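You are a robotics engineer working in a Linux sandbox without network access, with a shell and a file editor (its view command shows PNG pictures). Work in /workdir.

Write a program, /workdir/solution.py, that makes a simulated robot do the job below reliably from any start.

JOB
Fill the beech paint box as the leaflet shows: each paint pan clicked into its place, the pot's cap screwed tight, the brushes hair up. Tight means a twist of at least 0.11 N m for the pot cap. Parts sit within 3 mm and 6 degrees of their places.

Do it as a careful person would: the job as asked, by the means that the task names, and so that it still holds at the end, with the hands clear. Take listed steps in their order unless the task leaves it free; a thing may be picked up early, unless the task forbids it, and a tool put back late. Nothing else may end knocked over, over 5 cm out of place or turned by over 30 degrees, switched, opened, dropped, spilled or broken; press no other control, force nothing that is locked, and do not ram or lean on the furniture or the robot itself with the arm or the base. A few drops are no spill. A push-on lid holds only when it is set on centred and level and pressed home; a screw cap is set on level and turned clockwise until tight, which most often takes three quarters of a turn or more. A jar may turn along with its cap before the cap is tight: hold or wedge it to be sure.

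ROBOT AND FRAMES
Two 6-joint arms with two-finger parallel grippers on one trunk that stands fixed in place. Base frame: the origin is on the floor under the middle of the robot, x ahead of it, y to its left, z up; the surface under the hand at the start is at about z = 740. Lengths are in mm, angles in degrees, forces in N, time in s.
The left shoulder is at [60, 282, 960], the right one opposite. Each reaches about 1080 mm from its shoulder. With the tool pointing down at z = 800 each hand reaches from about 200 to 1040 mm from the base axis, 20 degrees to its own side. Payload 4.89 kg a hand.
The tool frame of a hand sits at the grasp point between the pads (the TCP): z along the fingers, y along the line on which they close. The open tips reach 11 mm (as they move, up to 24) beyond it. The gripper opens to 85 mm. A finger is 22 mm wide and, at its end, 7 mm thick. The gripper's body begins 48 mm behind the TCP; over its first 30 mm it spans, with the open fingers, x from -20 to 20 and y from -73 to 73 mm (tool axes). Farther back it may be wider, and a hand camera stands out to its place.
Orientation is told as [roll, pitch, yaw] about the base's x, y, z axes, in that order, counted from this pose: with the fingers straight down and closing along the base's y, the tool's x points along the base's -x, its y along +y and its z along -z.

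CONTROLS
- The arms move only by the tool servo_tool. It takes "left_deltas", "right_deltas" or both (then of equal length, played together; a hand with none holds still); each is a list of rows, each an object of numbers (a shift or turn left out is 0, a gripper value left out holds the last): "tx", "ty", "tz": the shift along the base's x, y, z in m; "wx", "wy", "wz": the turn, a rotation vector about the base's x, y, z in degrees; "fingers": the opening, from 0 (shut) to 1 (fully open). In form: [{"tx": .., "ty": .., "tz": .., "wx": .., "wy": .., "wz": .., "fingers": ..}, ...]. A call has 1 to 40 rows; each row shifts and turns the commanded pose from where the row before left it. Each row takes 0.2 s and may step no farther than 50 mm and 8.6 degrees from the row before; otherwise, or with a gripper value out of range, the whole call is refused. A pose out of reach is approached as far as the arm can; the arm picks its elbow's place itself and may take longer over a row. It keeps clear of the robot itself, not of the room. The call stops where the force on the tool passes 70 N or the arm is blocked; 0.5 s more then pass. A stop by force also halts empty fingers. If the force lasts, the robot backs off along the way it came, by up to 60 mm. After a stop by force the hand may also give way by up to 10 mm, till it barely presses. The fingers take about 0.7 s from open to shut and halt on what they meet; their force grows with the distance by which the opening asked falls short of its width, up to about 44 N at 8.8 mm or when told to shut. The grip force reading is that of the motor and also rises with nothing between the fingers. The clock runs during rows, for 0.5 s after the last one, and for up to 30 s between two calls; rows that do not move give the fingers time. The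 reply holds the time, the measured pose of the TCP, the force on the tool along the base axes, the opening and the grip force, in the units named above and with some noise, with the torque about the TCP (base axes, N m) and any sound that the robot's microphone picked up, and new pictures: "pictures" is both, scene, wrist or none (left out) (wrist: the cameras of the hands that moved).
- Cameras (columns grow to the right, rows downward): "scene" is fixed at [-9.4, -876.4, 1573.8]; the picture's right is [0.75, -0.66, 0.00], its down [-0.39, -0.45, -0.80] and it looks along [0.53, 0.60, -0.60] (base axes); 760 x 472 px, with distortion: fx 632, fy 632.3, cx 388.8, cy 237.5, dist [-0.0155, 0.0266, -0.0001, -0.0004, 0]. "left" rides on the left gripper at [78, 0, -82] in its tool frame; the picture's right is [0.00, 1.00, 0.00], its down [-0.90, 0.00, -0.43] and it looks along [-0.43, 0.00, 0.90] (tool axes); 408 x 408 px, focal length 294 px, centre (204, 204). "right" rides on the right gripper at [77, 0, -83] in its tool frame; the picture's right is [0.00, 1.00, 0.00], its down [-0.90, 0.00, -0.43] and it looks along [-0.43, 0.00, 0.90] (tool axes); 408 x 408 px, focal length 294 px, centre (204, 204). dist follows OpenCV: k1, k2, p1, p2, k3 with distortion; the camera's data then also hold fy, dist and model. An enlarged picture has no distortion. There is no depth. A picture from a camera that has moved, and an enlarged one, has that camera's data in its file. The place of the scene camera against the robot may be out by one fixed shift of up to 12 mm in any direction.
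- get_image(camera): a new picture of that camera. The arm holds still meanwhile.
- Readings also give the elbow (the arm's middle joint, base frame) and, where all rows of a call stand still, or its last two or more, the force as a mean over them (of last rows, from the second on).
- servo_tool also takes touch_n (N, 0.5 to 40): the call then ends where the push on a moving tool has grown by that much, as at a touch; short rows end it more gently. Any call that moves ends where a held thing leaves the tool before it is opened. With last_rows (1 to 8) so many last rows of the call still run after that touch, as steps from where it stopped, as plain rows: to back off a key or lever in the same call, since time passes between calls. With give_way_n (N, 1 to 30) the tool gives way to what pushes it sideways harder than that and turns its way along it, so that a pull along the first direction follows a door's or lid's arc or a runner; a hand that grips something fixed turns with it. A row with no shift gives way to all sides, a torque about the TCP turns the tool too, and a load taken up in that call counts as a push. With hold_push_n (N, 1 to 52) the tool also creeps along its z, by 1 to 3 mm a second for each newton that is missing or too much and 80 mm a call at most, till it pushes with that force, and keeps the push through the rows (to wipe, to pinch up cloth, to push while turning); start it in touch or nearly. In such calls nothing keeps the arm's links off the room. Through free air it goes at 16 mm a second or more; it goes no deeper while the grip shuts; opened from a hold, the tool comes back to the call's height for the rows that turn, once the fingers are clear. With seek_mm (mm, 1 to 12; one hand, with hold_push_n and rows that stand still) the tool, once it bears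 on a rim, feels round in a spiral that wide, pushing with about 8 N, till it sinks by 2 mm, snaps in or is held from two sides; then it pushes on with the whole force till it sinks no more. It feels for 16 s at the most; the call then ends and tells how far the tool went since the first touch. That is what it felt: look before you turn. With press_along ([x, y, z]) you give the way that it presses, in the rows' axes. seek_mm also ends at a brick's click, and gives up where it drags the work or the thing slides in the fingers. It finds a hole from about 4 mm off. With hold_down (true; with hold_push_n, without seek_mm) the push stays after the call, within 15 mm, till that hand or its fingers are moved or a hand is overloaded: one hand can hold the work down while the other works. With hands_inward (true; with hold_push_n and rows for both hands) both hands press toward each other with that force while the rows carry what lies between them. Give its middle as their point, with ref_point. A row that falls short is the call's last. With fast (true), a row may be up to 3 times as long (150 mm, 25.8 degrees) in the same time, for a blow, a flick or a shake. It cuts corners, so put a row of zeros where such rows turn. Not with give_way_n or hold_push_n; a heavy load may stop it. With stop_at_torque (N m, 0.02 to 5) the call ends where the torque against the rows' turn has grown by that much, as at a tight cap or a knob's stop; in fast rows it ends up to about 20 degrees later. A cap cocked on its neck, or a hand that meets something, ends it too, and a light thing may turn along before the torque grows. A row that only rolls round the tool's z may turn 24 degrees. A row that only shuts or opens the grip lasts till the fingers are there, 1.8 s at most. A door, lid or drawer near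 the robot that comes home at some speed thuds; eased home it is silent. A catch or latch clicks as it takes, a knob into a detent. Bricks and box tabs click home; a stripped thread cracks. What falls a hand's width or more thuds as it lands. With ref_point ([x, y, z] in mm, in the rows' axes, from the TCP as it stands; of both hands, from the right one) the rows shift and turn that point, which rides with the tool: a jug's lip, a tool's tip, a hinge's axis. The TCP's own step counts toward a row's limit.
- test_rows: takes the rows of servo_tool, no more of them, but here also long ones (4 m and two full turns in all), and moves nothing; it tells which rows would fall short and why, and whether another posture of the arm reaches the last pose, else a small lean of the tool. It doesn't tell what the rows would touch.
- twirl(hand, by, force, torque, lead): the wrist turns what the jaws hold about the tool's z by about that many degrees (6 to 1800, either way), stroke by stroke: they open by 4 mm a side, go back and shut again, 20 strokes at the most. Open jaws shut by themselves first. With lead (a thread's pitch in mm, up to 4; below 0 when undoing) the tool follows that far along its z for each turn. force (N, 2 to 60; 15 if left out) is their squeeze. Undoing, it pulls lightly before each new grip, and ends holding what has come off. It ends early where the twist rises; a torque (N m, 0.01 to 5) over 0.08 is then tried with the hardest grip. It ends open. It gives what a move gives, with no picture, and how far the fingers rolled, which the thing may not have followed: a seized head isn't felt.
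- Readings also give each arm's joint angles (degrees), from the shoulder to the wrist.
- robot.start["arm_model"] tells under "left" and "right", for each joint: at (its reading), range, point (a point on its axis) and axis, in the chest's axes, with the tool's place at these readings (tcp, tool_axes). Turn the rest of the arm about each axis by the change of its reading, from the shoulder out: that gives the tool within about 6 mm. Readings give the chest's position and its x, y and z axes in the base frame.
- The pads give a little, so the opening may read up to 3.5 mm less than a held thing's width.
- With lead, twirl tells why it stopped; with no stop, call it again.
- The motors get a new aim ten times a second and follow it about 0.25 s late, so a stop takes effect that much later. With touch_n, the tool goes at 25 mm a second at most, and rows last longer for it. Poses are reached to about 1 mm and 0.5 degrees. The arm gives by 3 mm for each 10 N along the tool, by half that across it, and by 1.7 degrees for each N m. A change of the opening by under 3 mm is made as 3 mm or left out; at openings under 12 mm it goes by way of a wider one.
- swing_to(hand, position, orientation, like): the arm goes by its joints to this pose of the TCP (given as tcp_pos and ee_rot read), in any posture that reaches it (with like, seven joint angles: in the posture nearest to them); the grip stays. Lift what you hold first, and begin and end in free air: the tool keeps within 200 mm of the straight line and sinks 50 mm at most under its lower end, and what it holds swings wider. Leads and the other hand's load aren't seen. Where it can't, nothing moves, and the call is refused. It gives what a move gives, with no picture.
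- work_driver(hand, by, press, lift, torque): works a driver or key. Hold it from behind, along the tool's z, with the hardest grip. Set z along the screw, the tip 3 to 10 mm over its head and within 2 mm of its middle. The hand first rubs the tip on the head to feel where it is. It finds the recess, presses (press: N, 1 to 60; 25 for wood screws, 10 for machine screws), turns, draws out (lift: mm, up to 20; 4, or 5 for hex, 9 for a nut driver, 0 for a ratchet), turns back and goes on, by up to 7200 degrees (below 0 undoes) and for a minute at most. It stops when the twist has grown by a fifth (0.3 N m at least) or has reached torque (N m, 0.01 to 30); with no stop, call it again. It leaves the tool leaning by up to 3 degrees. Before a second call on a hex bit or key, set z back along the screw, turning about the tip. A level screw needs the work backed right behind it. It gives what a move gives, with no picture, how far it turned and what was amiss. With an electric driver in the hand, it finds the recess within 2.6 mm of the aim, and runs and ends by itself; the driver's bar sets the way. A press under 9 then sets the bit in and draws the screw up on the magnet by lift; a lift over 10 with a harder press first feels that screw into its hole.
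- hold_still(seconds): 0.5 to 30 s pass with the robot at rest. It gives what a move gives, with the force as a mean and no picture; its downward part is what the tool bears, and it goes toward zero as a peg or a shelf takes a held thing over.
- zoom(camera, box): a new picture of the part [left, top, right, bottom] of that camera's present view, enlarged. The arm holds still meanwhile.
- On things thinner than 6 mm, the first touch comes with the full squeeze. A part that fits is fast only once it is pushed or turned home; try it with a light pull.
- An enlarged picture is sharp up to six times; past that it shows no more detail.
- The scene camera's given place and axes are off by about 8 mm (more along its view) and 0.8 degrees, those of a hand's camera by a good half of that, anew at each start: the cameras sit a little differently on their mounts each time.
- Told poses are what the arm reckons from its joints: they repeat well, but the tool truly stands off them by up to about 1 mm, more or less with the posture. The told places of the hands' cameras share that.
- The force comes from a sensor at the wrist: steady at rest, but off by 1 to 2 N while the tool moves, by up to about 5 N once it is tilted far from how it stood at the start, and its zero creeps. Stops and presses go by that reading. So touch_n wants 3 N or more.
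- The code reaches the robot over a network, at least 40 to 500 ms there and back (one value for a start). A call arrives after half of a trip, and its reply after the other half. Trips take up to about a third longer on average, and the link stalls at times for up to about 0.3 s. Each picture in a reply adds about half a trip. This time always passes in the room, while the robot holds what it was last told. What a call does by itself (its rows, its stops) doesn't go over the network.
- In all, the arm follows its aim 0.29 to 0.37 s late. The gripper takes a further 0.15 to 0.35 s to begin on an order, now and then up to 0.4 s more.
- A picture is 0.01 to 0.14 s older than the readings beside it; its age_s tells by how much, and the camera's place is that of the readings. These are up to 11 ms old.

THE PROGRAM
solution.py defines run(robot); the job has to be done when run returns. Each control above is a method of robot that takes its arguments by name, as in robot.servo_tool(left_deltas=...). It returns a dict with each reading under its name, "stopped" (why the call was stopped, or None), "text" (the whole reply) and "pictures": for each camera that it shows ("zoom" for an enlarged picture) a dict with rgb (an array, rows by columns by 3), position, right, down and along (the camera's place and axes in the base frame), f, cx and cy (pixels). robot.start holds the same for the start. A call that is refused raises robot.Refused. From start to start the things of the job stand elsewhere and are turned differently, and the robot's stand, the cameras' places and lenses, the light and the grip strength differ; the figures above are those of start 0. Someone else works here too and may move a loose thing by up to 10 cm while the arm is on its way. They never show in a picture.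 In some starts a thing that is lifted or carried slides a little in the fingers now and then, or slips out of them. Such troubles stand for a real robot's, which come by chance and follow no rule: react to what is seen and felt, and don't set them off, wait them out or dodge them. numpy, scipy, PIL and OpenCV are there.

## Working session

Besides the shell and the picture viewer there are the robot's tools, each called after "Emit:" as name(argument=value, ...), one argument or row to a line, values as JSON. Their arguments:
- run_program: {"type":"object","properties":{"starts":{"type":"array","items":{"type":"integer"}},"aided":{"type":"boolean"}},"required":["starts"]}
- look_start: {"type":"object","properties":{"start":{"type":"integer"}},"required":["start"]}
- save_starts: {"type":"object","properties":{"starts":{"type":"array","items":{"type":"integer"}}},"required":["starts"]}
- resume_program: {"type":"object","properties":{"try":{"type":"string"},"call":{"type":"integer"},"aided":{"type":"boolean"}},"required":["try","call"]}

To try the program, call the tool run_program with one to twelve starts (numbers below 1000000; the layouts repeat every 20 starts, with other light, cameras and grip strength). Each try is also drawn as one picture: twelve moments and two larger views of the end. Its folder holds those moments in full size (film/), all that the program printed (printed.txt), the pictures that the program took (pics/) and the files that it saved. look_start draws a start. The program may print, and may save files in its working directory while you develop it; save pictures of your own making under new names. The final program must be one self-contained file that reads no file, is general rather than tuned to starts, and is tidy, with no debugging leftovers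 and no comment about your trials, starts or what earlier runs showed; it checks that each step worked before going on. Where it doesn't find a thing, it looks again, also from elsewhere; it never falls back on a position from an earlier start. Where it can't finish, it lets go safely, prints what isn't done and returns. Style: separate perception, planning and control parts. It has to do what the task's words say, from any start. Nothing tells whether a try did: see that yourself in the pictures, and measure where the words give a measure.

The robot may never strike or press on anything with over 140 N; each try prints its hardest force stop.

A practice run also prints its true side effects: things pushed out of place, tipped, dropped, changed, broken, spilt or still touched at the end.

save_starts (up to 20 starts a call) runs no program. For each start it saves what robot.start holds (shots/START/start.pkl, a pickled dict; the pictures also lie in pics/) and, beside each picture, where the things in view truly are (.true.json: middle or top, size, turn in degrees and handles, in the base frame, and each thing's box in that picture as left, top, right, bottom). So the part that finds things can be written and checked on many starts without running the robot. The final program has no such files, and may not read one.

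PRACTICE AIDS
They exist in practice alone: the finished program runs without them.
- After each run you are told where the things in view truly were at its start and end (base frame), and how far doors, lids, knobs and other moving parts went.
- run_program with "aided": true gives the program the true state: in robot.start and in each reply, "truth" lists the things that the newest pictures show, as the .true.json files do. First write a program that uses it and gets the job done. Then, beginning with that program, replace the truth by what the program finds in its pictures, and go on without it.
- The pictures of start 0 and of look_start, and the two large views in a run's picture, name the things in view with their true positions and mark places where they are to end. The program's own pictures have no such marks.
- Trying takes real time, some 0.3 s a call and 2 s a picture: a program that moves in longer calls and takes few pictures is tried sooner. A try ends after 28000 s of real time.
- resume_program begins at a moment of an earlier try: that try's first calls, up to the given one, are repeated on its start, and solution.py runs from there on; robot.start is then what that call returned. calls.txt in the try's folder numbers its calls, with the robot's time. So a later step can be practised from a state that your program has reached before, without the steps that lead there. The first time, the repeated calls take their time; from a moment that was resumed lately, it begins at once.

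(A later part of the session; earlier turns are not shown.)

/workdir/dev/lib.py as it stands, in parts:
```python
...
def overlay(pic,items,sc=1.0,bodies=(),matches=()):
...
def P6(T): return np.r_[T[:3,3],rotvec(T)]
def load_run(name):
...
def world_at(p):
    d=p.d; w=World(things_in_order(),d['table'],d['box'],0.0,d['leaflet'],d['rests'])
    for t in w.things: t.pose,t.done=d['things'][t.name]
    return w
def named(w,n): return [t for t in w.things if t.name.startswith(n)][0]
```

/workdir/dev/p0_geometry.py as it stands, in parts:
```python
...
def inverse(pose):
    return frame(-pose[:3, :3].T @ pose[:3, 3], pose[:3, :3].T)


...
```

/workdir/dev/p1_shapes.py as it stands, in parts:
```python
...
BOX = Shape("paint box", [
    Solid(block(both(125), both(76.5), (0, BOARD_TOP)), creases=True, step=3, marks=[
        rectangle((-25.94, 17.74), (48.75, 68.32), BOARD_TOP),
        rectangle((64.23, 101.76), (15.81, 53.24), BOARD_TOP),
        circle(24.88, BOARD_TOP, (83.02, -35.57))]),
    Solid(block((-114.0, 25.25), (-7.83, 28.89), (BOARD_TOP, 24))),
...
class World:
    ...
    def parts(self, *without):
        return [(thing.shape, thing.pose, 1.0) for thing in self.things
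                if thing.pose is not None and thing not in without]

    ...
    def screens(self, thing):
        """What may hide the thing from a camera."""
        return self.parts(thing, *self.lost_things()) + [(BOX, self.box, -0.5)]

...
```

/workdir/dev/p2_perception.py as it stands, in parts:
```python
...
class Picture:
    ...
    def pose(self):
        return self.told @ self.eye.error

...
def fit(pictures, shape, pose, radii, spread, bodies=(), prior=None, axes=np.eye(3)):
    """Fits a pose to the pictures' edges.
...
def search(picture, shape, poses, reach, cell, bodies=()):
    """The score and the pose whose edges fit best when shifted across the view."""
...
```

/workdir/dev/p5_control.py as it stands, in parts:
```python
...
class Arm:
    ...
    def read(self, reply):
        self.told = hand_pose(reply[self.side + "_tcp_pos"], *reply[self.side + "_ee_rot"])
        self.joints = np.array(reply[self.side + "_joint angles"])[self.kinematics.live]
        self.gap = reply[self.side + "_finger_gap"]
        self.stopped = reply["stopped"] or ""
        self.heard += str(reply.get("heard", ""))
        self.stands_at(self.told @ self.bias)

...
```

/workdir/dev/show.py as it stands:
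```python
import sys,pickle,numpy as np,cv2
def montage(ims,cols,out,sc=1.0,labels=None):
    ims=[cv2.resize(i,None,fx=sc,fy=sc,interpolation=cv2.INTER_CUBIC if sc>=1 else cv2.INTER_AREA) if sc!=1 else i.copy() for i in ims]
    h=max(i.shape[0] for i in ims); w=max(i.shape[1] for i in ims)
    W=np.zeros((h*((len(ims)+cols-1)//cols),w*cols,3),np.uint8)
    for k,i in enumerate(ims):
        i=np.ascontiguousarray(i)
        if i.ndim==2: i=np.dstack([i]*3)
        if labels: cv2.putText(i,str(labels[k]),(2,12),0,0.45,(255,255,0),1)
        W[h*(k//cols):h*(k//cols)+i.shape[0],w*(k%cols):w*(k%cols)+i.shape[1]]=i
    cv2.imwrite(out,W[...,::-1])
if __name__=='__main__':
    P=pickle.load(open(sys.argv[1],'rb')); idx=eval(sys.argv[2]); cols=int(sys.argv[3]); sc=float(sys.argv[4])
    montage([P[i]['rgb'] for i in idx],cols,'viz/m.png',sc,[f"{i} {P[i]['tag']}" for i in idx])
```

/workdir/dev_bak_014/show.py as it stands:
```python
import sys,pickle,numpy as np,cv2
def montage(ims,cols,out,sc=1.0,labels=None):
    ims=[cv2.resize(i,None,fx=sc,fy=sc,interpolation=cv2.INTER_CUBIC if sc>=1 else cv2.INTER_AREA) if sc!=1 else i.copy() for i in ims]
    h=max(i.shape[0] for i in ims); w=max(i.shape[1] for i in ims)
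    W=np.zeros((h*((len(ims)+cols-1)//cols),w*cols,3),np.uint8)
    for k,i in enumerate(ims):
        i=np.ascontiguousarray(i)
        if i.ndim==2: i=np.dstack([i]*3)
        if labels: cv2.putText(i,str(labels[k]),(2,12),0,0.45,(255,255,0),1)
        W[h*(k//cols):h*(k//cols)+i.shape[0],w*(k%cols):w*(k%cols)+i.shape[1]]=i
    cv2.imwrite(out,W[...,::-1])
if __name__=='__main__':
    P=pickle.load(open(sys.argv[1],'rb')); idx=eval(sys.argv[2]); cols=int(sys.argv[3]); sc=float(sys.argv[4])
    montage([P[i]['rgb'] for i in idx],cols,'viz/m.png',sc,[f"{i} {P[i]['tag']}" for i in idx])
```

View /workdir/viz/m.png

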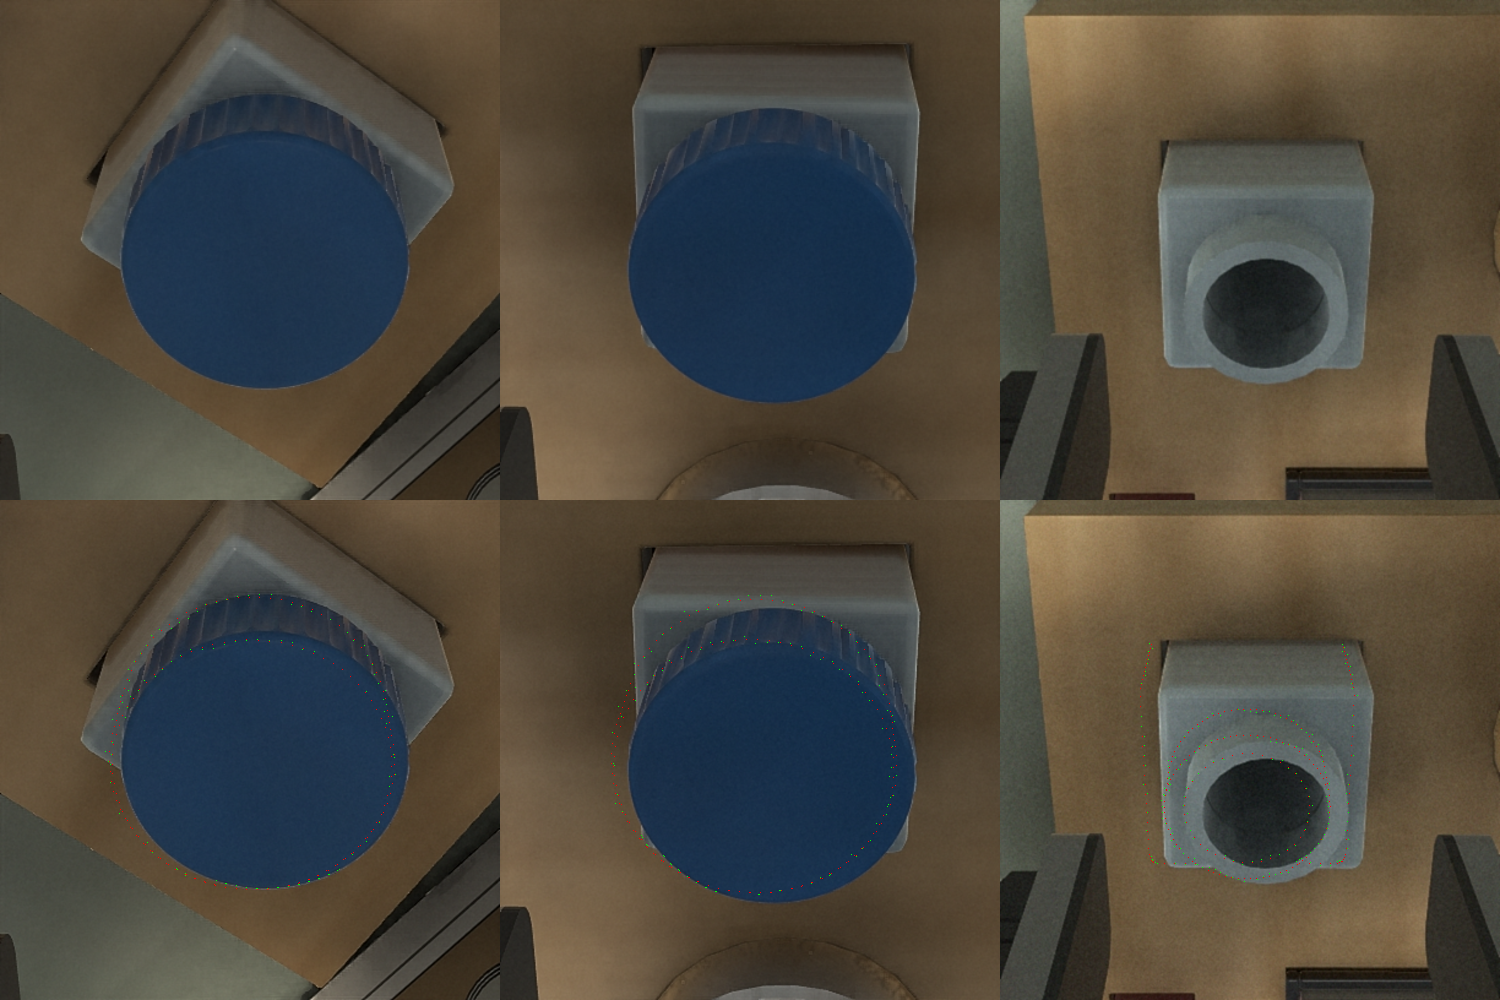

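```bash
cd /workdir; sed -n 278,305p runs/022_start8/log.txt | cut -c1-220; echo; sed -n 362,392p runs/022_start18/log.txt | cut -c1-220
```

```text
[637s p197] seated 0.94 278 [ 0.7   0.01  0.08 -0.06  0.02 -0.  ] [0.71 0.08 0.06]
[637s p197] checkpoint 428 pot
[637s p197] plan pot right True [   0.      0.     36.89  127.28 -127.28    0.  ] 36 [ 521.58 -169.08  768.94]
[639s p198] lying pot 0.71 [ 0.89 -0.7  -0.04  0.14  0.1  -0.1 ]
[646s p198] gripped [483.4, -325.3, 777.7] [-0.4, -0.3, 111.0] F [-0.1, 0.2, 2.1] M [-0.05, -0.01, 0.0] gap 36.1 39.9 |  
[646s p199] grip 0.68 264 [-0.    0.48 -0.   -0.01  0.   -0.  ] [   0.28   -1.08   37.93 -127.24  127.24   -0.09]
[649s p200] load 0.73 0.01 [-0.    0.01 -0.   -0.01  0.   -0.  ]
[649s p201] box 0.98 807 [-0.28  0.18 -0.1   0.13 -0.   -0.06]
[652s p202] load 0.69 0.03 [-0.   -0.03 -0.   -0.01  0.   -0.  ]
[652s p203] box 0.97 610 [ 0.14  0.09 -0.18 -0.04 -0.09 -0.08]
[652s p203] miss [ 0.08  0.32 15.67 -0.12  0.09  0.14]
[655s p203] touch at 13.4 [0.08 0.52] [521.1, -168.1, 798.0] [0.1, 0.0, 88.8] F [0.2, 0.5, 2.0] M [-0.02, -0.04, -0.01] gap 36.1 40.5 | stopped in row 3 (right hand): the force on the tool changed by as muc 
[656s p203] firmer 13.4 [521.3, -168.1, 798.0] [0.1, 0.0, 88.8] F [0.1, 0.0, 2.4] M [0.01, -0.05, 0.0] gap 36.1 39.6 | stopped in row 3 (right hand): the force on the tool changed by as muc 
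[661s p203] sought 1.2 [518.3, -168.6, 785.8] [-0.3, -0.1, 88.3] F [-1.1, 0.0, 2.1] M [-0.01, -0.11, 0.0] gap 36.1 40.3 | stopped in row 3 (right hand): it sank and bears again, or is held fro 
[664s p204] seated 0.34 282 [ 0.57  0.29 -0.    0.24 -0.   -0.08] [ 0.6  -0.    0.25]
[664s p204] TROUBLE pot it does not sit in its place
[666s p207] view_box 0.86 [-1.52 -2.11  0.26 -0.   -0.02 -0.23]
[666s p207] find pot [ 519.17 -167.49  770.06] 20
[676s p210]   judge pot 57 support [0.89 0.59 0.63] length 311 [ 518.89 -168.67  760.68] up [-0.01  0.02 -1.  ]
[676s p210]   judge pot 348 support [0.89 0.93 0.92] length 839 [ 518.8  -168.11  769.51] up [-0. -0.  1.]
[676s p210]   judge pot 61 support [0.89 0.6  0.66] length 311 [ 519.12 -169.33  760.87] up [-0.05  0.03 -1.  ]
[676s p210]   judge pot 349 support [0.89 0.93 0.92] length 839 [ 518.8  -168.12  769.51] up [-0. -0.  1.]
[676s p210]   judge pot 337 support [0.89 0.93 0.92] length 814 [ 518.79 -168.07  769.52] up [ 0. -0.  1.]
[676s p210]   judge pot 86 support [0.89 0.83 0.69] length 283 [ 518.83 -168.03  759.49] up [ 0.  0. -1.]
[676s p210]   judge pot 84 support [0.89 0.83 0.67] length 283 [ 518.83 -168.03  759.49] up [-0. -0. -1.]
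[676s p210] locate pot evidence 349 [ 518.8  -168.12  769.51] up [-0. -0.  1.]
[676s p210]    true [518.0, -167.0, 770.0] tilt 0 in box [83. 33. 30.] 
[676s p210] checkpoint 457 cap

[919s p247] grip 0.65 204 [ 0.   -0.42  0.    0.   -0.    0.  ] [   0.09   -0.57   28.53 -127.12 -127.12    0.36]
[924s p248] load 0.66 0.03 [-0.   -0.03  0.    0.    0.   -0.  ]
[924s p249] box 0.98 611 [-0.43  0.21  0.26  0.12  0.02  0.01]
[927s p250] load 0.66 0.01 [-0.   -0.01  0.    0.   -0.    0.  ]
[927s p251] box 0.97 381 [-0.32  0.23  0.07  0.02  0.03 -0.01]
[927s p251] miss [ 0.33  0.3  12.92  0.19 -0.32  0.  ]
[930s p251] touch at 8.8 [0.57 0.49] [672.0, -53.8, 820.1] [0.4, 0.0, -110.0] F [-0.7, -0.1, 0.8] M [0.02, -0.12, -0.02] gap 34.0 33.3 | stopped in row 4 (right hand): the force on the tool changed by as muc 
[932s p251] firmer 8.6 [671.9, -53.7, 819.9] [0.4, 0.0, -110.0] F [-1.6, -0.3, 1.8] M [0.03, -0.15, -0.02] gap 34.0 32.8 | stopped in row 3 (right hand): the force on the tool changed by as muc 
[950s p251] sought 4.8 [670.2, -57.9, 816.1] [-0.4, 0.1, -109.9] F [2.1, 2.4, 8.7] M [0.04, -0.23, -0.06] gap 34.0 32.6 |  
[952s p251] stroke 6 j6 166 h 4.8 [669.1, -57.7, 816.1] [-0.8, 0.2, -146.1] F [2.2, 2.8, 6.1] M [0.12, -0.19, 0.0] gap 34.0 32.9 |  
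[969s p251] regripped [667.5, -58.1, 816.4] [-0.8, -0.1, -170.1] F [-1.1, 0.6, 0.8] M [0.04, -0.14, -0.02] gap 34.0 33.1 |  
[982s p251] stroke 56 j6 166 h 2.0 [668.4, -58.5, 813.6] [-0.8, -0.1, -146.3] F [-1.5, 0.7, 5.8] M [0.02, -0.24, 0.01] gap 34.0 33.2 |  
[1000s p251] regripped [668.0, -58.4, 812.8] [-0.8, -0.3, -170.2] F [-1.4, 0.4, 0.5] M [-0.01, -0.17, 0.0] gap 34.0 32.7 |  
[1013s p251] stroke 56 j6 166 h -1.0 [669.1, -58.5, 809.8] [-0.6, -0.2, -146.2] F [-2.7, -0.6, 4.7] M [-0.1, -0.07, 0.11] gap 34.0 32.8 |  
[1031s p251] regripped [668.1, -58.0, 809.2] [-1.0, -0.1, -170.3] F [-1.0, 0.1, 1.0] M [0.1, -0.15, -0.02] gap 34.0 32.5 |  
[1032s p251] stroke 56 j6 -165 h -0.7 [667.7, -57.0, 809.5] [-1.0, -0.2, -175.4] F [-0.7, 0.0, 0.9] M [0.03, -0.09, -0.2] gap 34.0 32.8 | stopped in row 3 (right hand): the torque grew by the amount asked; th 
[1035s p251] stroke 14 j6 -158 h -0.9 [667.9, -56.3, 809.3] [-0.6, -0.3, 178.2] F [-1.6, -0.8, 1.4] M [0.0, -0.18, 0.02] gap 34.0 32.5 | stopped in row 6 (right hand): the torque grew by the amount asked; th 
[1038s p252] seated 0.28 201 [ 0.24 -0.73 -0.    0.08  0.04 -0.03] [ 0.78 -0.    0.09]
[1038s p252] TROUBLE cap it does not sit in its place
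[1041s p255] view_box 0.9 [ 2.63 -1.19 -0.46 -0.21 -0.11 -0.44]
[1041s p255] find cap [670.23 -56.57 789.56] 20
[1052s p258]   judge cap 191 support [0.82 0.78 0.79] length 640 [670.45 -56.95 789.61] up [0. 0. 1.]
[1052s p258]   judge cap 42 support [0.57 0.54 0.57] length 684 [670.38 -56.93 788.5 ] up [ 0.    0.03 -1.  ]
[1052s p258]   judge cap 40 support [0.58 0.53 0.57] length 684 [670.38 -56.93 788.5 ] up [-0.   -0.03 -1.  ]
[1052s p258] locate cap evidence 191 [670.45 -56.95 789.61] up [0. 0. 1.]
[1052s p258] checkpoint 598 red brush
[1052s p258] plan red brush right True [  17.2     0.     60.76   -0.   -117.     -0.  ] 9 [697.47 129.13 829.06]
[1060s p259] lying red brush 0.73 [ 0.06  0.02  0.66 -0.01 -0.01  0.  ]
[1066s p259] gripped [679.3, -195.0, 774.3] [-0.1, -26.6, 100.9] F [-0.7, -0.6, -0.3] M [0.15, -0.09, 0.0] gap 8.4 32.8 |  
[1066s p260] grip 0.46 185 [ 0.    0.    0.34  0.   -0.    0.  ] [-45.63  -0.57  42.14   0.   116.66  -0.  ]
[1072s p261] load 0.54 0.02 [ 0.    0.   -0.02 -0.   -0.   -0.  ]
```

```bash
cd /workdir; for f in runs/01[4-9]*/log.txt runs/02*/log.txt; do awk -v f=$f '/checkpoint/{n=$5" "$6} $3=="grip"{g=$4} $3=="load"{r=$4/(g+1e-6); if(r<0.8||$5>0.5) print f,NR,n,"grip",g,"load",$4,"ratio",r,"slide",$5}' $f; done | sed 's/runs.//;s/.log.txt//' | column -t; echo; for f in runs/01[4-9]*/log.txt runs/02*/log.txt; do awk -v f=$f '/checkpoint/{n=$5" "$6} $3=="box"{if($4<0.85) print f,NR,n,$4,$5}' $f; done | sed 's/runs.//;s/.log.txt//' | column -t
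```

```text
bash: column: command not found
bash: column: command not found
```

```bash
cd /workdir; for f in runs/01[4-9]*/log.txt runs/02*/log.txt; do awk -v f=$f '/checkpoint/{n=$5" "$6} $3=="grip"{g=$4} $3=="load"{r=$4/(g+1e-6); if(r<0.8||$5>0.5) print f,NR,$2,n,"grip",g,"load",$4,"ratio",r,"slide",$5}' $f; done | sed 's/runs.//;s/.log.txt//' ; echo; for f in runs/01[4-9]*/log.txt runs/02*/log.txt; do awk -v f=$f '/checkpoint/{n=$5" "$6} $3=="box"{if($4<0.85) print f,NR,$2,n,$4,$5}' $f; done | sed 's/runs.//;s/.log.txt//'
```

```text
014_start0 49 p74] yellow pan grip 0.71 load 0.59 ratio 0.830985 slide 0.79
014_start0 51 p76] yellow pan grip 0.71 load 0.67 ratio 0.943661 slide 0.79
014_start0 66 p82] orange pan grip 0.74 load 0.46 ratio 0.621621 slide 1.32
014_start0 340 p216] pot  grip 0.7 load 0.2 ratio 0.285714 slide 4.96
014_start0 562 p317] red brush grip 0.41 load 0.53 ratio 1.29268 slide 0.81
014_start0 718 p394] green brush grip 0.45 load 0.45 ratio 0.999998 slide 0.59
014_start0 722 p396] green brush grip 0.45 load 0.45 ratio 0.999998 slide 0.57
014_start1 185 p142] green pan grip 0.8 load 0.64 ratio 0.799999 slide 0.02
014_start1 230 p167] grey pan grip 0.77 load 0.55 ratio 0.714285 slide 0.77
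014_start1 232 p169] grey pan grip 0.77 load 0.79 ratio 1.02597 slide 0.81
014_start1 332 p217] cap  grip 0.73 load 0.72 ratio 0.9863 slide 1.29
014_start1 400 p245] red brush grip 0.46 load 0.45 ratio 0.978259 slide 0.87
014_start1 432 p258] red brush grip 0.42 load 0.49 ratio 1.16666 slide 0.59
014_start1 434 p260] red brush grip 0.42 load 0.47 ratio 1.11904 slide 0.64
014_start2 148 p126] green pan grip 0.75 load 0.58 ratio 0.773332 slide 0.03
014_start2 310 p215] green brush grip 0.44 load 0.47 ratio 1.06818 slide 0.51
014_start2 380 p245] green brush grip 0.35 load 0.38 ratio 1.08571 slide 0.59
014_start2 384 p247] green brush grip 0.35 load 0.44 ratio 1.25714 slide 1.28
014_start2 421 p262] green brush grip 0.49 load 0.49 ratio 0.999998 slide 0.93
014_start2 458 p282] green brush grip 0.54 load 0.56 ratio 1.03704 slide 0.87
014_start3 201 p156] green pan grip 0.34 load 0.67 ratio 1.97058 slide 1.26
014_start3 239 p169] green pan grip 0.24 load 0.71 ratio 2.95832 slide 0.91
014_start3 277 p182] green pan grip 0.31 load 0.69 ratio 2.2258 slide 1.03
014_start3 411 p246] eraser  grip 0.62 load 0.51 ratio 0.822579 slide 1.58
014_start3 456 p264] eraser  grip 0.41 load 0.36 ratio 0.878047 slide 5.45
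014_start3 497 p279] eraser  grip 0.63 load 0.47 ratio 0.746031 slide 0.02
014_start3 507 p285] eraser  grip 0.63 load 0.48 ratio 0.761904 slide 0.54
014_start3 510 p287] eraser  grip 0.63 load 0.51 ratio 0.809523 slide 0.54
014_start3 555 p304] eraser  grip 0.48 load 0.49 ratio 1.02083 slide 1.38
015_start0 470 p219] pot  grip 0.68 load 0.19 ratio 0.279411 slide 3.75
015_start0 531 p250] green brush grip 0.35 load 0.28 ratio 0.799998 slide 0.08
015_start3 144 p118] pink pan grip 0.78 load 0.6 ratio 0.76923 slide 0.03
015_start3 150 p122] pink pan grip 0.78 load 0.61 ratio 0.78205 slide 0.03
016_start12 388 p213] red brush grip 0.3 load 0.37 ratio 1.23333 slide 0.97
016_start12 390 p215] red brush grip 0.3 load 0.39 ratio 1.3 slide 0.93
016_start14 207 p112] pink pan grip 0.73 load 0.67 ratio 0.917807 slide 1.05
016_start14 938 p340] cap  grip 0.66 load 0.71 ratio 1.07576 slide 1.44
016_start14 982 p361] green brush grip 0.3 load 0.23 ratio 0.766664 slide 0.22
016_start15 434 p232] red brush grip 0.41 load 0.32 ratio 0.780486 slide 0.38
016_start15 436 p234] red brush grip 0.41 load 0.27 ratio 0.658535 slide 0.47
016_start15 447 p239] green brush grip 0.41 load 0.28 ratio 0.682925 slide 0.06
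016_start15 449 p241] green brush grip 0.41 load 0.27 ratio 0.658535 slide 0.01
021_start4 737 p437] cap  grip 0.45 load 0.36 ratio 0.799998 slide 0.12
021_start4 967 p576] green brush grip 0.28 load 0.29 ratio 1.03571 slide 0.6
021_start4 969 p578] green brush grip 0.28 load 0.25 ratio 0.892854 slide 0.6
021_start6 84 p104] yellow pan grip 0.78 load 0.46 ratio 0.589743 slide 1.26
021_start6 476 p321] dish  grip 0.77 load 0.58 ratio 0.753246 slide 0.02
021_start6 521 p351] pot  grip 0.61 load 0.19 ratio 0.311475 slide 5.11
021_start6 740 p651] red brush grip 0.3 load 0.45 ratio 1.5 slide 0.82
021_start6 742 p653] red brush grip 0.3 load 0.45 ratio 1.5 slide 0.82
022_start11 356 p240] dish  grip 0.35 load 0.34 ratio 0.971426 slide 1.21
022_start11 455 p297] red brush grip 0.26 load 0.3 ratio 1.15384 slide 2.03
022_start11 464 p304] red brush grip 0.28 load 0.23 ratio 0.821426 slide 2.22
022_start11 493 p317] red brush grip 0.29 load 0.26 ratio 0.896549 slide 3.69
022_start11 722 p458] green brush grip 0.25 load 0.22 ratio 0.879996 slide 3.51
022_start11 731 p465] green brush grip 0.33 load 0.23 ratio 0.696968 slide 0.94
022_start11 733 p467] green brush grip 0.33 load 0.17 ratio 0.51515 slide 2.74
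022_start11 759 p480] green brush grip 0.25 load 0.2 ratio 0.799997 slide 3.33
022_start11 821 p524] green brush grip 0.36 load 0.38 ratio 1.05555 slide 2.25
022_start11 847 p537] green brush grip 0.29 load 0.28 ratio 0.965514 slide 1.53
022_start11 849 p539] green brush grip 0.29 load 0.22 ratio 0.758618 slide 2.08
022_start11 908 p564] green brush grip 0.26 load 0.45 ratio 1.73076 slide 0.96
022_start11 910 p566] green brush grip 0.26 load 0.43 ratio 1.65384 slide 0.65
022_start16 299 p213] cap  grip 0.69 load 0.4 ratio 0.579709 slide 0.33
022_start16 357 p237] red brush grip 0.25 load 0.3 ratio 1.2 slide 1.11
022_start16 359 p239] red brush grip 0.25 load 0.32 ratio 1.27999 slide 1.21
022_start16 372 p252] green brush grip 0.32 load 0.52 ratio 1.62499 slide 4.39
022_start16 381 p259] green brush grip 0.2 load 0.21 ratio 1.04999 slide 2.25
022_start16 405 p272] green brush grip 0.26 load 0.28 ratio 1.07692 slide 0.51
022_start16 407 p274] green brush grip 0.26 load 0.29 ratio 1.11538 slide 0.51
022_start18 206 p156] green pan grip 0.65 load 0.75 ratio 1.15384 slide 0.72
022_start18 209 p158] green pan grip 0.65 load 0.63 ratio 0.969229 slide 0.73
022_start18 299 p206] eraser  grip 0.41 load 0.22 ratio 0.536584 slide 0.8
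022_start18 321 p220] dish  grip 0.74 load 0.59 ratio 0.797296 slide 0.01
022_start18 333 p227] pot  grip 0.8 load 0.23 ratio 0.2875 slide 2.47
022_start18 354 p241] cap  grip 0.66 load 0.57 ratio 0.863635 slide 2.23
022_start18 407 p276] green brush grip 0.42 load 0.32 ratio 0.761903 slide 0.14
022_start18 409 p278] green brush grip 0.42 load 0.32 ratio 0.761903 slide 0.28
022_start19 316 p221] cap  grip 0.66 load 0.67 ratio 1.01515 slide 0.51
022_start19 319 p223] cap  grip 0.66 load 0.66 ratio 0.999998 slide 0.56
022_start19 322 p225] cap  grip 0.66 load 0.67 ratio 1.01515 slide 0.55
022_start19 362 p252] green brush grip 0.42 load 0.34 ratio 0.809522 slide 1.0
022_start19 364 p254] green brush grip 0.42 load 0.36 ratio 0.857141 slide 1.19
022_start7 310 p222] red brush grip 0.24 load 0.3 ratio 1.24999 slide 0.87
022_start7 312 p224] red brush grip 0.24 load 0.33 ratio 1.37499 slide 0.96
022_start9 348 p231] red brush grip 0.34 load 0.41 ratio 1.20588 slide 0.51

014_start0 326 p208] dish  0.84 887
014_start0 328 p210] dish  0.74 657
014_start0 331 p212] dish  0.74 636
014_start0 424 p254] red brush 0.31 178
014_start0 456 p267] red brush 0.32 149
014_start0 488 p280] red brush 0.13 191
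014_start0 563 p318] red brush 0.13 195
014_start0 595 p331] red brush 0.09 199
014_start0 632 p346] red brush 0.13 205
014_start0 664 p359] red brush 0.54 150
014_start0 666 p361] red brush 0.38 129
014_start0 708 p389] red brush 0.41 160
014_start0 717 p393] green brush 0.79 379
014_start0 719 p395] green brush 0.79 473
014_start0 723 p397] green brush 0.83 441
014_start0 1187 p573] red brush 0.09 184
014_start0 1228 p600] red brush 0.17 210
014_start0 1262 p624] red brush 0.7 693
014_start0 1264 p626] red brush 0.68 703
014_start1 50 p76] yellow pan 0.79 1231
014_start1 52 p78] yellow pan 0.8 941
014_start1 76 p90] red pan 0.8 1704
014_start1 78 p92] red pan 0.83 1132
014_start1 134 p122] teal pan 0.76 1208
014_start1 136 p124] teal pan 0.65 761
014_start1 139 p126] teal pan 0.75 752
014_start1 142 p128] teal pan 0.68 771
014_start1 188 p145] green pan 0.81 538
014_start1 201 p152] beige pan 0.78 811
014_start1 297 p197] eraser  0.81 931
014_start2 50 p76] yellow pan 0.8 1234
014_start2 52 p78] yellow pan 0.66 987
014_start2 67 p84] orange pan 0.79 1455
014_start2 69 p86] orange pan 0.8 983
014_start2 80 p91] red pan 0.83 1693
014_start2 185 p146] brown pan 0.8 1547
014_start2 230 p171] eraser  0.82 951
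014_start2 232 p173] eraser  0.82 628
014_start2 257 p187] pot  0.69 864
014_start2 259 p189] pot  0.76 609
014_start2 262 p191] pot  0.75 621
014_start2 265 p193] pot  0.75 618
014_start2 275 p198] cap  0.63 1201
014_start2 277 p200] cap  0.66 913
014_start2 293 p205] red brush 0.6 171
014_start2 295 p207] red brush 0.69 148
014_start2 298 p209] red brush 0.74 149
014_start2 301 p211] red brush 0.82 146
014_start2 311 p216] green brush 0.15 312
014_start2 343 p229] green brush 0.3 279
014_start2 375 p242] green brush 0.6 304
014_start2 377 p244] green brush 0.76 348
014_start2 381 p246] green brush 0.76 345
014_start2 385 p248] green brush 0.76 344
014_start2 422 p263] green brush 0.68 333
014_start2 459 p283] green brush 0.55 342
014_start2 491 p296] green brush 0.72 346
014_start2 493 p298] green brush 0.79 409
014_start3 63 p81] orange pan 0.83 1521
014_start3 65 p83] orange pan 0.68 1030
014_start3 76 p88] red pan 0.75 1756
014_start3 78 p90] red pan 0.8 1158
014_start3 81 p92] red pan 0.8 1171
014_start3 240 p170] green pan 0.83 976
014_start3 278 p183] green pan 0.82 983
014_start3 321 p198] green pan 0.74 1329
014_start3 323 p200] green pan 0.69 706
014_start3 326 p202] green pan 0.71 709
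014_start3 329 p204] green pan 0.7 696
014_start3 344 p210] beige pan 0.7 1448
014_start3 349 p214] beige pan 0.8 771
014_start3 401 p242] black pan 0.83 637
014_start3 412 p247] eraser  0.76 1091
014_start3 455 p263] eraser  0.69 1100
014_start3 457 p265] eraser  0.83 548
014_start3 498 p280] eraser  0.81 894
014_start3 554 p303] eraser  0.77 1106
014_start3 606 p337] eraser  0.79 1083
015_start0 445 p206] eraser  0.84 923
015_start0 458 p213] dish  0.82 890
015_start0 460 p215] dish  0.77 626
015_start0 471 p220] pot  0.74 809
015_start0 481 p227] pot  0.76 903
015_start0 483 p229] pot  0.73 635
015_start0 496 p236] cap  0.76 636
015_start0 516 p243] red brush 0.8 934
015_start0 530 p249] green brush 0.74 918
015_start0 532 p251] green brush 0.69 1062
015_start3 71 p74] yellow pan 0.74 1341
015_start3 73 p76] yellow pan 0.54 1058
015_start3 83 p83] yellow pan 0.68 1325
015_start3 85 p85] yellow pan 0.54 1025
015_start3 95 p92] yellow pan 0.76 1341
015_start3 97 p94] yellow pan 0.58 1011
015_start3 109 p99] orange pan 0.81 1519
015_start3 111 p101] orange pan 0.68 1058
015_start3 123 p106] red pan 0.77 1734
015_start3 125 p108] red pan 0.78 1157
015_start3 128 p110] red pan 0.82 1163
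015_start3 131 p112] red pan 0.83 1143
015_start3 151 p123] pink pan 0.84 1137
015_start3 212 p152] green pan 0.83 602
015_start3 229 p158] beige pan 0.72 1483
015_start3 231 p160] beige pan 0.82 805
015_start3 290 p187] eraser  0.76 1073
015_start3 292 p189] eraser  0.84 640
015_start3 295 p191] eraser  0.83 657
015_start3 319 p203] pot  0.77 831
015_start3 321 p205] pot  0.81 626
015_start3 324 p207] pot  0.78 579
015_start3 335 p212] cap  0.82 1105
015_start3 337 p214] cap  0.72 700
016_start10 182 p162] teal pan 0.84 734
016_start10 185 p164] teal pan 0.83 752
016_start10 188 p166] teal pan 0.81 743
016_start13 281 p183] dish  0.81 1030
016_start14 262 p143] teal pan 0.8 757
016_start15 136 p89] yellow pan 0.79 959
016_start15 139 p91] yellow pan 0.79 959
016_start15 253 p146] teal pan 0.74 740
016_start15 256 p148] teal pan 0.71 721
016_start15 259 p150] teal pan 0.73 739
021_start4 52 p77] yellow pan 0.77 1024
022_start11 64 p103] yellow pan 0.84 946
022_start11 67 p105] yellow pan 0.83 937
022_start16 52 p77] yellow pan 0.74 915
022_start16 55 p79] yellow pan 0.72 940
022_start16 58 p81] yellow pan 0.76 932
022_start16 360 p240] red brush 0.82 639
022_start18 57 p79] yellow pan 0.84 899
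022_start19 339 p231] red brush 0.56 144
022_start19 363 p253] green brush 0.83 607
022_start7 151 p133] teal pan 0.82 727
022_start8 147 p128] teal pan 0.78 695
```

```bash
cd /workdir; cat > dev/t62.py <<'E'
exec(open('/workdir/dev/lib.py').read())
ims=[]
for run,n in eval(sys.argv[1]):
    D,P=load_run(run); p=P[n]; w=world_at(p); t=named(w,p.d['thing']); shape=t.shape; pose=p.tool@p.d['held']
    closing=p.tool[:3,1]; up=pose[:3,:3]@p.d['source'][2,:3]; sc=w.screens(t)
    r=fit([p],shape,search(p,shape,[pose],4,.35,sc)[1],(.7,.5,.35),(3,.01,.02,.01,.1,.01),sc,pose,np.c_[np.cross(closing,up),closing,up]); print(run,n,t.name,round(r.support,2),P6(inverse(pose)@r.pose))
    ims.append(cv2.resize(overlay(p,[(shape,r.pose)],800/p.rgb.shape[0],sc,r.matches),(800,800))[:,200:600])
cv2.imwrite('/workdir/viz/m.png',np.hstack(ims)[...,::-1])
E
sed -n 365,385p runs/022_start16/log.txt | cut -c1-170; OMP_NUM_THREADS=1 python3 dev/t62.py "[('022_start16',n) for n in (250,251,257,258)]"
```

```text
[904s p249] view_box 0.96 [-0.57 -0.06 -0.54  0.04  0.01 -0.04]
[904s p249] at_home red brush 347 [0.26 0.15 0.34]
[904s p249] checkpoint 559 green brush
[904s p249] plan green brush right True [  17.2     0.     60.76   -0.   -117.     -0.  ] 9 [688.67 206.42 827.94]
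[914s p250] lying green brush 0.6 [ 0.07 -0.38 -0.01  0.04 -0.   -0.  ]
[920s p250] gripped [699.7, -127.4, 772.5] [-0.3, -26.6, 93.9] F [0.0, 1.7, -0.3] M [-0.17, -0.02, 0.01] gap 8.4 41.7 |  
[920s p251] grip 0.32 170 [-0.  -0.  -1.9  0.   0.   0. ] [-48.17   0.16  43.49   0.   116.64  -0.  ]
[927s p252] load 0.52 4.39 [ 0.01 -0.    4.39 -0.    0.   -0.  ]
[927s p253] box 0.96 1095 [ 0.28 -0.12 -0.01 -0.01 -0.01  0.04]
[927s p253] TROUBLE green brush it slid in the fingers
[938s p253] set down [699.3, -130.0, 774.2] [0.1, -26.3, 93.4] F [0.6, 1.7, -0.5] M [-0.15, 0.03, 0.05] gap 8.4 42.0 | stopped in row 15 (right hand): the force on the to
[944s p256] view_box 0.92 [-0.11  0.04 -0.33  0.07 -0.04 -0.01]
[944s p256] plan green brush right True [  17.2     0.     60.76   -0.   -117.     -0.  ] 9 [688.56 206.29 827.94]
[949s p257] lying green brush 0.54 [-0.01 -0.03  1.77 -0.27  0.01  0.  ]
[955s p257] gripped [698.5, -130.8, 772.9] [-0.3, -26.9, 93.3] F [0.6, 1.7, -0.4] M [-0.15, 0.04, 0.05] gap 8.4 41.9 |  
[955s p258] grip 0.2 169 [-0.    0.   -1.96  0.    0.    0.  ] [-48.17   0.16  44.04   0.   116.98  -0.  ]
[962s p259] load 0.21 2.25 [-0.   -0.   -2.25  0.    0.    0.  ]
[962s p260] box 0.95 1086 [ 0.41 -0.07  0.05  0.08 -0.03 -0.05]
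[962s p260] TROUBLE green brush it slid in the fingers
[974s p260] set down [699.1, -128.6, 773.0] [0.0, -26.9, 93.3] F [0.4, 1.6, 0.5] M [-0.16, 0.05, 0.05] gap 8.4 42.0 | stopped in row 15 (right hand): the force on the too
[980s p263] view_box 0.92 [-0.5   0.06 -0.51 -0.01  0.02  0.02]
022_start16 250 green brush 0.32 [-0.003 -0.    -1.893  0.     0.003  0.   ]
022_start16 251 green brush 0.52 [-0.002 -0.     4.381 -0.001  0.002 -0.   ]
022_start16 257 green brush 0.2 [-0.001  0.    -1.956  0.     0.001  0.   ]
022_start16 258 green brush 0.21 [-0.001 -0.    -2.242  0.     0.001  0.   ]
```

View /workdir/viz/m.png

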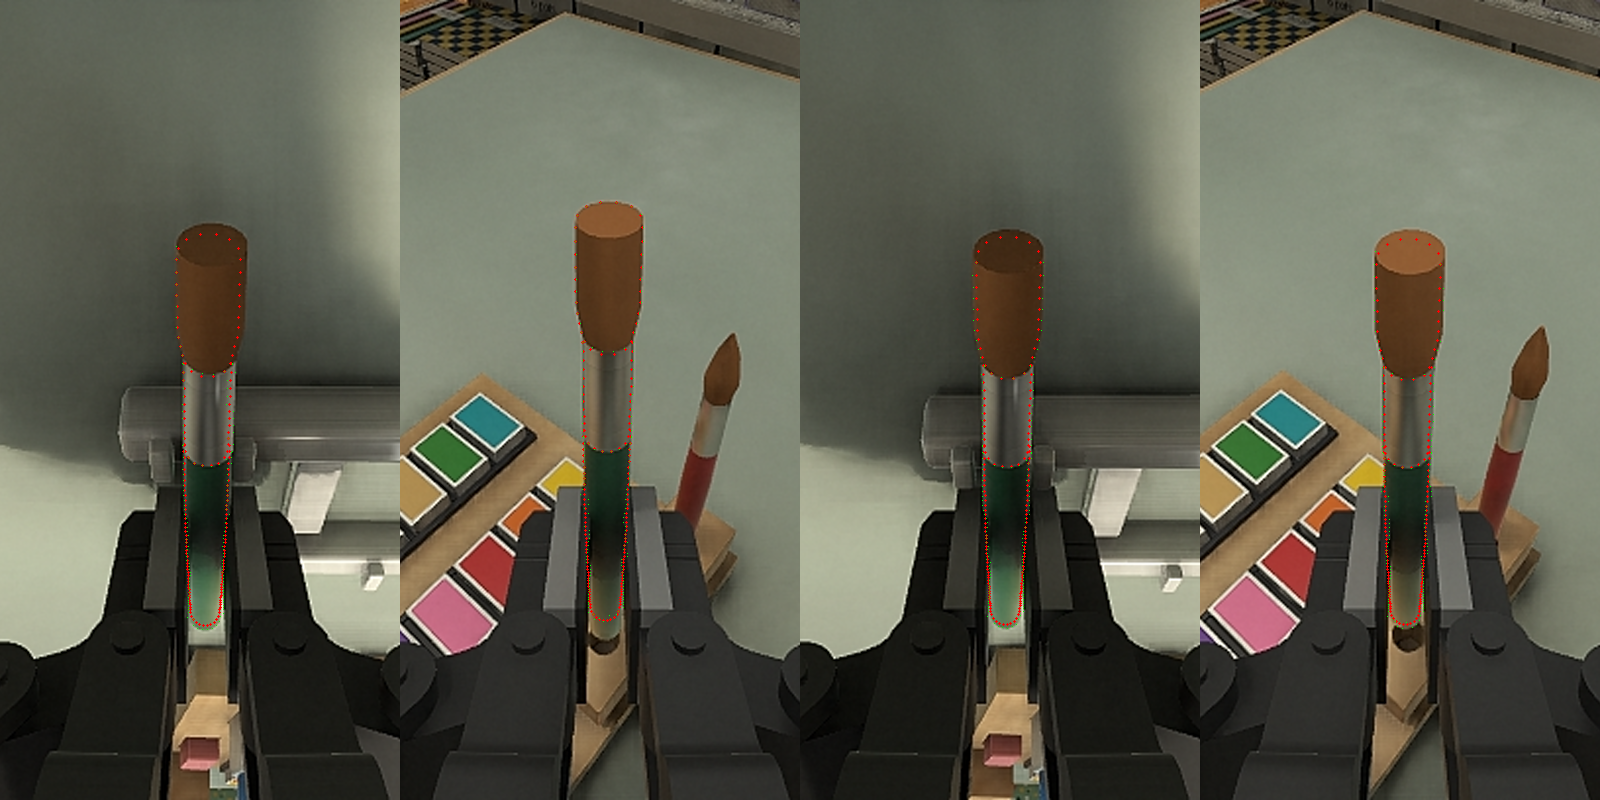

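```bash
cd /workdir; for f in runs/016*/log.txt runs/02[12]*/log.txt; do awk -v f=$f '/checkpoint/{n=$5} $3=="touch"{a[n]=a[n]" "$5} $3=="sought"{a[n]=a[n]"S"} END{printf "%s: ",f; for(k in a) if (k=="red"||k=="green"||k=="pot"||k=="cap"||k=="dish"||k=="eraser") printf "%s%s | ",k,a[k]; print ""}' $f; done | sed 's/runs.//;s/.log.txt//'; cat dev/e.py | head -5
```

```text
016_start10: eraser 0.9 | cap 9.5 | dish 0.3 | red 1.7 0.7 | pot 0.5 | green 2.0 0.7 | 
016_start11: 
016_start12: eraser -0.2 | cap 9.9S | dish -0.3 | red 1.7 0.1 | pot 0.9 | green 1.4 0.3 | 
016_start13: eraser -0.2 | cap 8.9 | dish 0.4 | red 1.4 -0.2 | pot 0.5 | green 1.2 0.5 | 
016_start14: eraser -0.1 | cap 9.8S | dish -0.2 | red 1.5 0.3 | pot 12.0S | green 2.0 -0.2 | 
016_start15: eraser 0.2 | cap 5.4 | dish 0.4 | red 1.8 -0.6 | pot 0.7 | green 1.2 -0.0 | 
021_start4: eraser -0.0 | cap 9.5S 9.1S 9.5S 6.2 8.1S 8.1 8.7S | dish 0.3 | red 1.7 2.7 | pot 0.5 | green 2.0 0.5 | 
021_start5: eraser -0.2 | cap 9.2S 9.1S | dish 0.0 | red 1.5 -0.7 | pot 12.3S | green 1.4 0.4 | 
021_start6: eraser 0.3 | dish 0.3 | red 1.8 1.4 | pot 0.8 | green 1.2 0.0 | 
022_start11: cap 9.4S | dish 0.4 | red 1.6 -0.6 | pot 10.1 10.3 10.2 12.1S | green 1.0 -0.3 | 
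022_start16: eraser 0.4 | cap 9.1S | dish 0.3 | red 1.7 0.0 | pot 0.3 | green 1.3 0.1 | 
022_start17: 
022_start18: eraser 3.6 | cap 8.8S | dish -0.1 | red 1.8 1.9 | pot -0.2 | green 2.1 19.3 | 
022_start19: eraser -0.7 | cap 5.9 | dish 0.1 | red 1.2 2.0 | pot 0.6 | green 1.9 1.9 | 
022_start7: eraser -0.5 | cap 6.3 | dish 0.6 | red 1.4 0.9 | pot 0.2 | green 1.4 20.8S | 
022_start8: eraser 0.0 | cap 6.5 | dish 0.1 | red 1.5 1.1 | pot 13.4S | green 2.1 0.6 | 
022_start9: eraser -0.5 | cap 7.9 | dish 0.6 | red 1.3 0.6 | pot -0.2 | green 1.7 0.5 | 
exec(open('dev/ed.py').read())
sub('p5_control.py','''        poses = [world.box @ turned(Z * yaw) for yaw in range(-6, 7, 2)]
        spread, bodies = (15, 15, 5, 1, 1, 4), world.parts()
        pose = fit([wide], BOX, search(wide, BOX, poses, 25, 2.5)[1], (5, 3, 2), spread, bodies).pose
        pictures = [wide] + [arm.look(apply(pose, (x, 0, BOARD_TOP)), 190) for x in (-55, 55)]
```

```bash
cd /workdir; sed -n 328,358p runs/022_start19/log.txt | cut -c1-170; cat > dev/t63.py <<'E'
exec(open('/workdir/dev/lib.py').read())
ims=[]
for run,n in eval(sys.argv[1]):
    D,P=load_run(run); near,p=P[n-1],P[n]; w=world_at(p)
    r=fit([p,near],BOX,w.box,(2,1,.5),(10,10,.8,.15,.15,4),w.parts()); r.tolerance=.8; print(r.support,r.length,P6(inverse(w.box)@r.pose))
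    for q in (p,near): ims.append(cv2.resize(overlay(q,[(BOX,r.pose)],800/q.rgb.shape[0],w.parts(),r.matches),(800,800)))
cv2.imwrite('/workdir/viz/m.png',np.vstack([np.hstack(ims[k:k+2]) for k in range(0,len(ims),2)])[...,::-1])
E
OMP_NUM_THREADS=1 python3 dev/t63.py "[('022_start19',230)]"
```

```text
[711s p226] stroke 56 j6 166 h 0.8 [600.1, 133.3, 814.1] [-0.1, -0.1, -130.8] F [-3.0, -2.0, 5.7] M [-0.08, 0.04, 0.01] gap 34.0 37.7 |  
[727s p226] regripped [601.1, 132.2, 813.7] [-0.3, 0.0, -154.8] F [-0.1, 0.4, 0.6] M [-0.08, -0.02, 0.01] gap 34.4 38.0 |  
[732s p226] stroke 56 j6 -67 h 0.4 [598.5, 131.0, 813.3] [-0.6, 0.0, 102.9] F [1.3, 0.2, 0.2] M [-0.05, 0.16, 0.0] gap 34.4 37.2 | stopped in row 18 (right hand): the tor
[737s p226] stroke 14 j6 -52 h 0.1 [598.9, 131.4, 813.0] [-0.4, -0.1, 88.1] F [0.1, 0.8, 0.4] M [0.01, -0.02, 0.03] gap 34.4 38.0 | stopped in row 12 (right hand): the to
[739s p227] seated 0.8 212 [-0.67  0.03  0.17  0.22 -0.02 -0.05] [0.68 0.17 0.22]
[739s p227] checkpoint 507 red brush
[739s p227] plan red brush right True [  17.2     0.     60.76   -0.   -117.     -0.  ] 9 [476.24 272.9  829.53]
[742s p228] lying red brush 0.72 [ 0.25 -0.04  1.09  0.05 -0.05 -0.  ]
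[748s p228] gripped [655.5, -173.1, 774.6] [0.4, -26.9, 94.1] F [1.4, 1.2, -0.5] M [-0.12, 0.22, 0.07] gap 8.4 37.9 |  
[748s p229] grip 0.45 173 [-0.02  0.    0.02 -0.    0.01  0.  ] [-47.03  -0.25  42.91  -0.   116.75   0.  ]
[755s p230] load 0.49 0.0 [-0.  0. -0. -0.  0. -0.]
[755s p231] box 0.56 144 [-0.88 -2.   -0.26  0.02 -0.19 -0.87]
[755s p231] TROUBLE red brush the box is not where it was
[765s p231] set down [655.3, -173.5, 774.4] [0.8, -26.8, 93.4] F [1.3, 1.0, 0.2] M [-0.08, 0.15, 0.03] gap 8.4 37.6 | stopped in row 15 (right hand): the force on the too
[771s p234] view_box 0.9 [-1.16  0.87 -0.43  0.02 -0.16 -1.26]
[771s p234] plan red brush right True [  17.2     0.     60.76   -0.   -117.     -0.  ] 9 [478.17 275.32 829.17]
[775s p235] lying red brush 0.71 [ 0.11 -0.52  0.65 -0.46  0.01  0.  ]
[781s p235] gripped [654.9, -173.5, 773.8] [0.5, -27.2, 93.8] F [0.9, 1.2, -0.6] M [-0.12, 0.18, 0.06] gap 8.4 37.6 |  
[781s p236] grip 0.46 172 [-0.03 -0.    0.15 -0.    0.02  0.  ] [-46.51  -0.25  42.1   -0.   117.04   0.  ]
[788s p237] load 0.53 0.01 [-0.01  0.   -0.01  0.    0.01 -0.  ]
[788s p238] box 0.9 133 [ 0.42 -0.17 -0.2  -0.   -0.    0.04]
[791s p239] load 0.55 0.03 [ 0.04  0.   -0.03  0.   -0.03 -0.  ]
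[791s p240] box 0.95 239 [-0.07  0.04 -0.25 -0.   -0.05 -0.09]
[791s p240] miss [ 0.4  -0.44 27.18  0.02  0.06 -0.  ]
[794s p240] touch at 2.0 [ 0.18 -0.17] [490.5, 263.6, 825.1] [0.1, 62.9, -42.0] F [2.6, 0.3, -2.8] M [0.34, 0.61, 0.21] gap 8.4 37.7 | stopped in row 12 (right hand): the
[804s p243] view_box 0.94 [-0.64  0.46  0.32 -0.    0.11  0.05]
[810s p246] view_box 0.91 [-0.41  0.62  0.12  0.22  0.21  0.04]
[815s p249] view_box 0.97 [-0.52  0.82  0.07  0.21  0.02  0.03]
[815s p249] at_home red brush 213 [ 0.47 -0.22  0.09]
[815s p249] checkpoint 554 green brush
[815s p249] plan green brush right True [  17.2     0.     60.76   -0.   -117.     -0.  ] 9 [510.42 247.12 827.77]
0.5531157092377262 144.41883740599948 [-0.763 -1.951 -0.017  0.004 -0.    -0.828]
```

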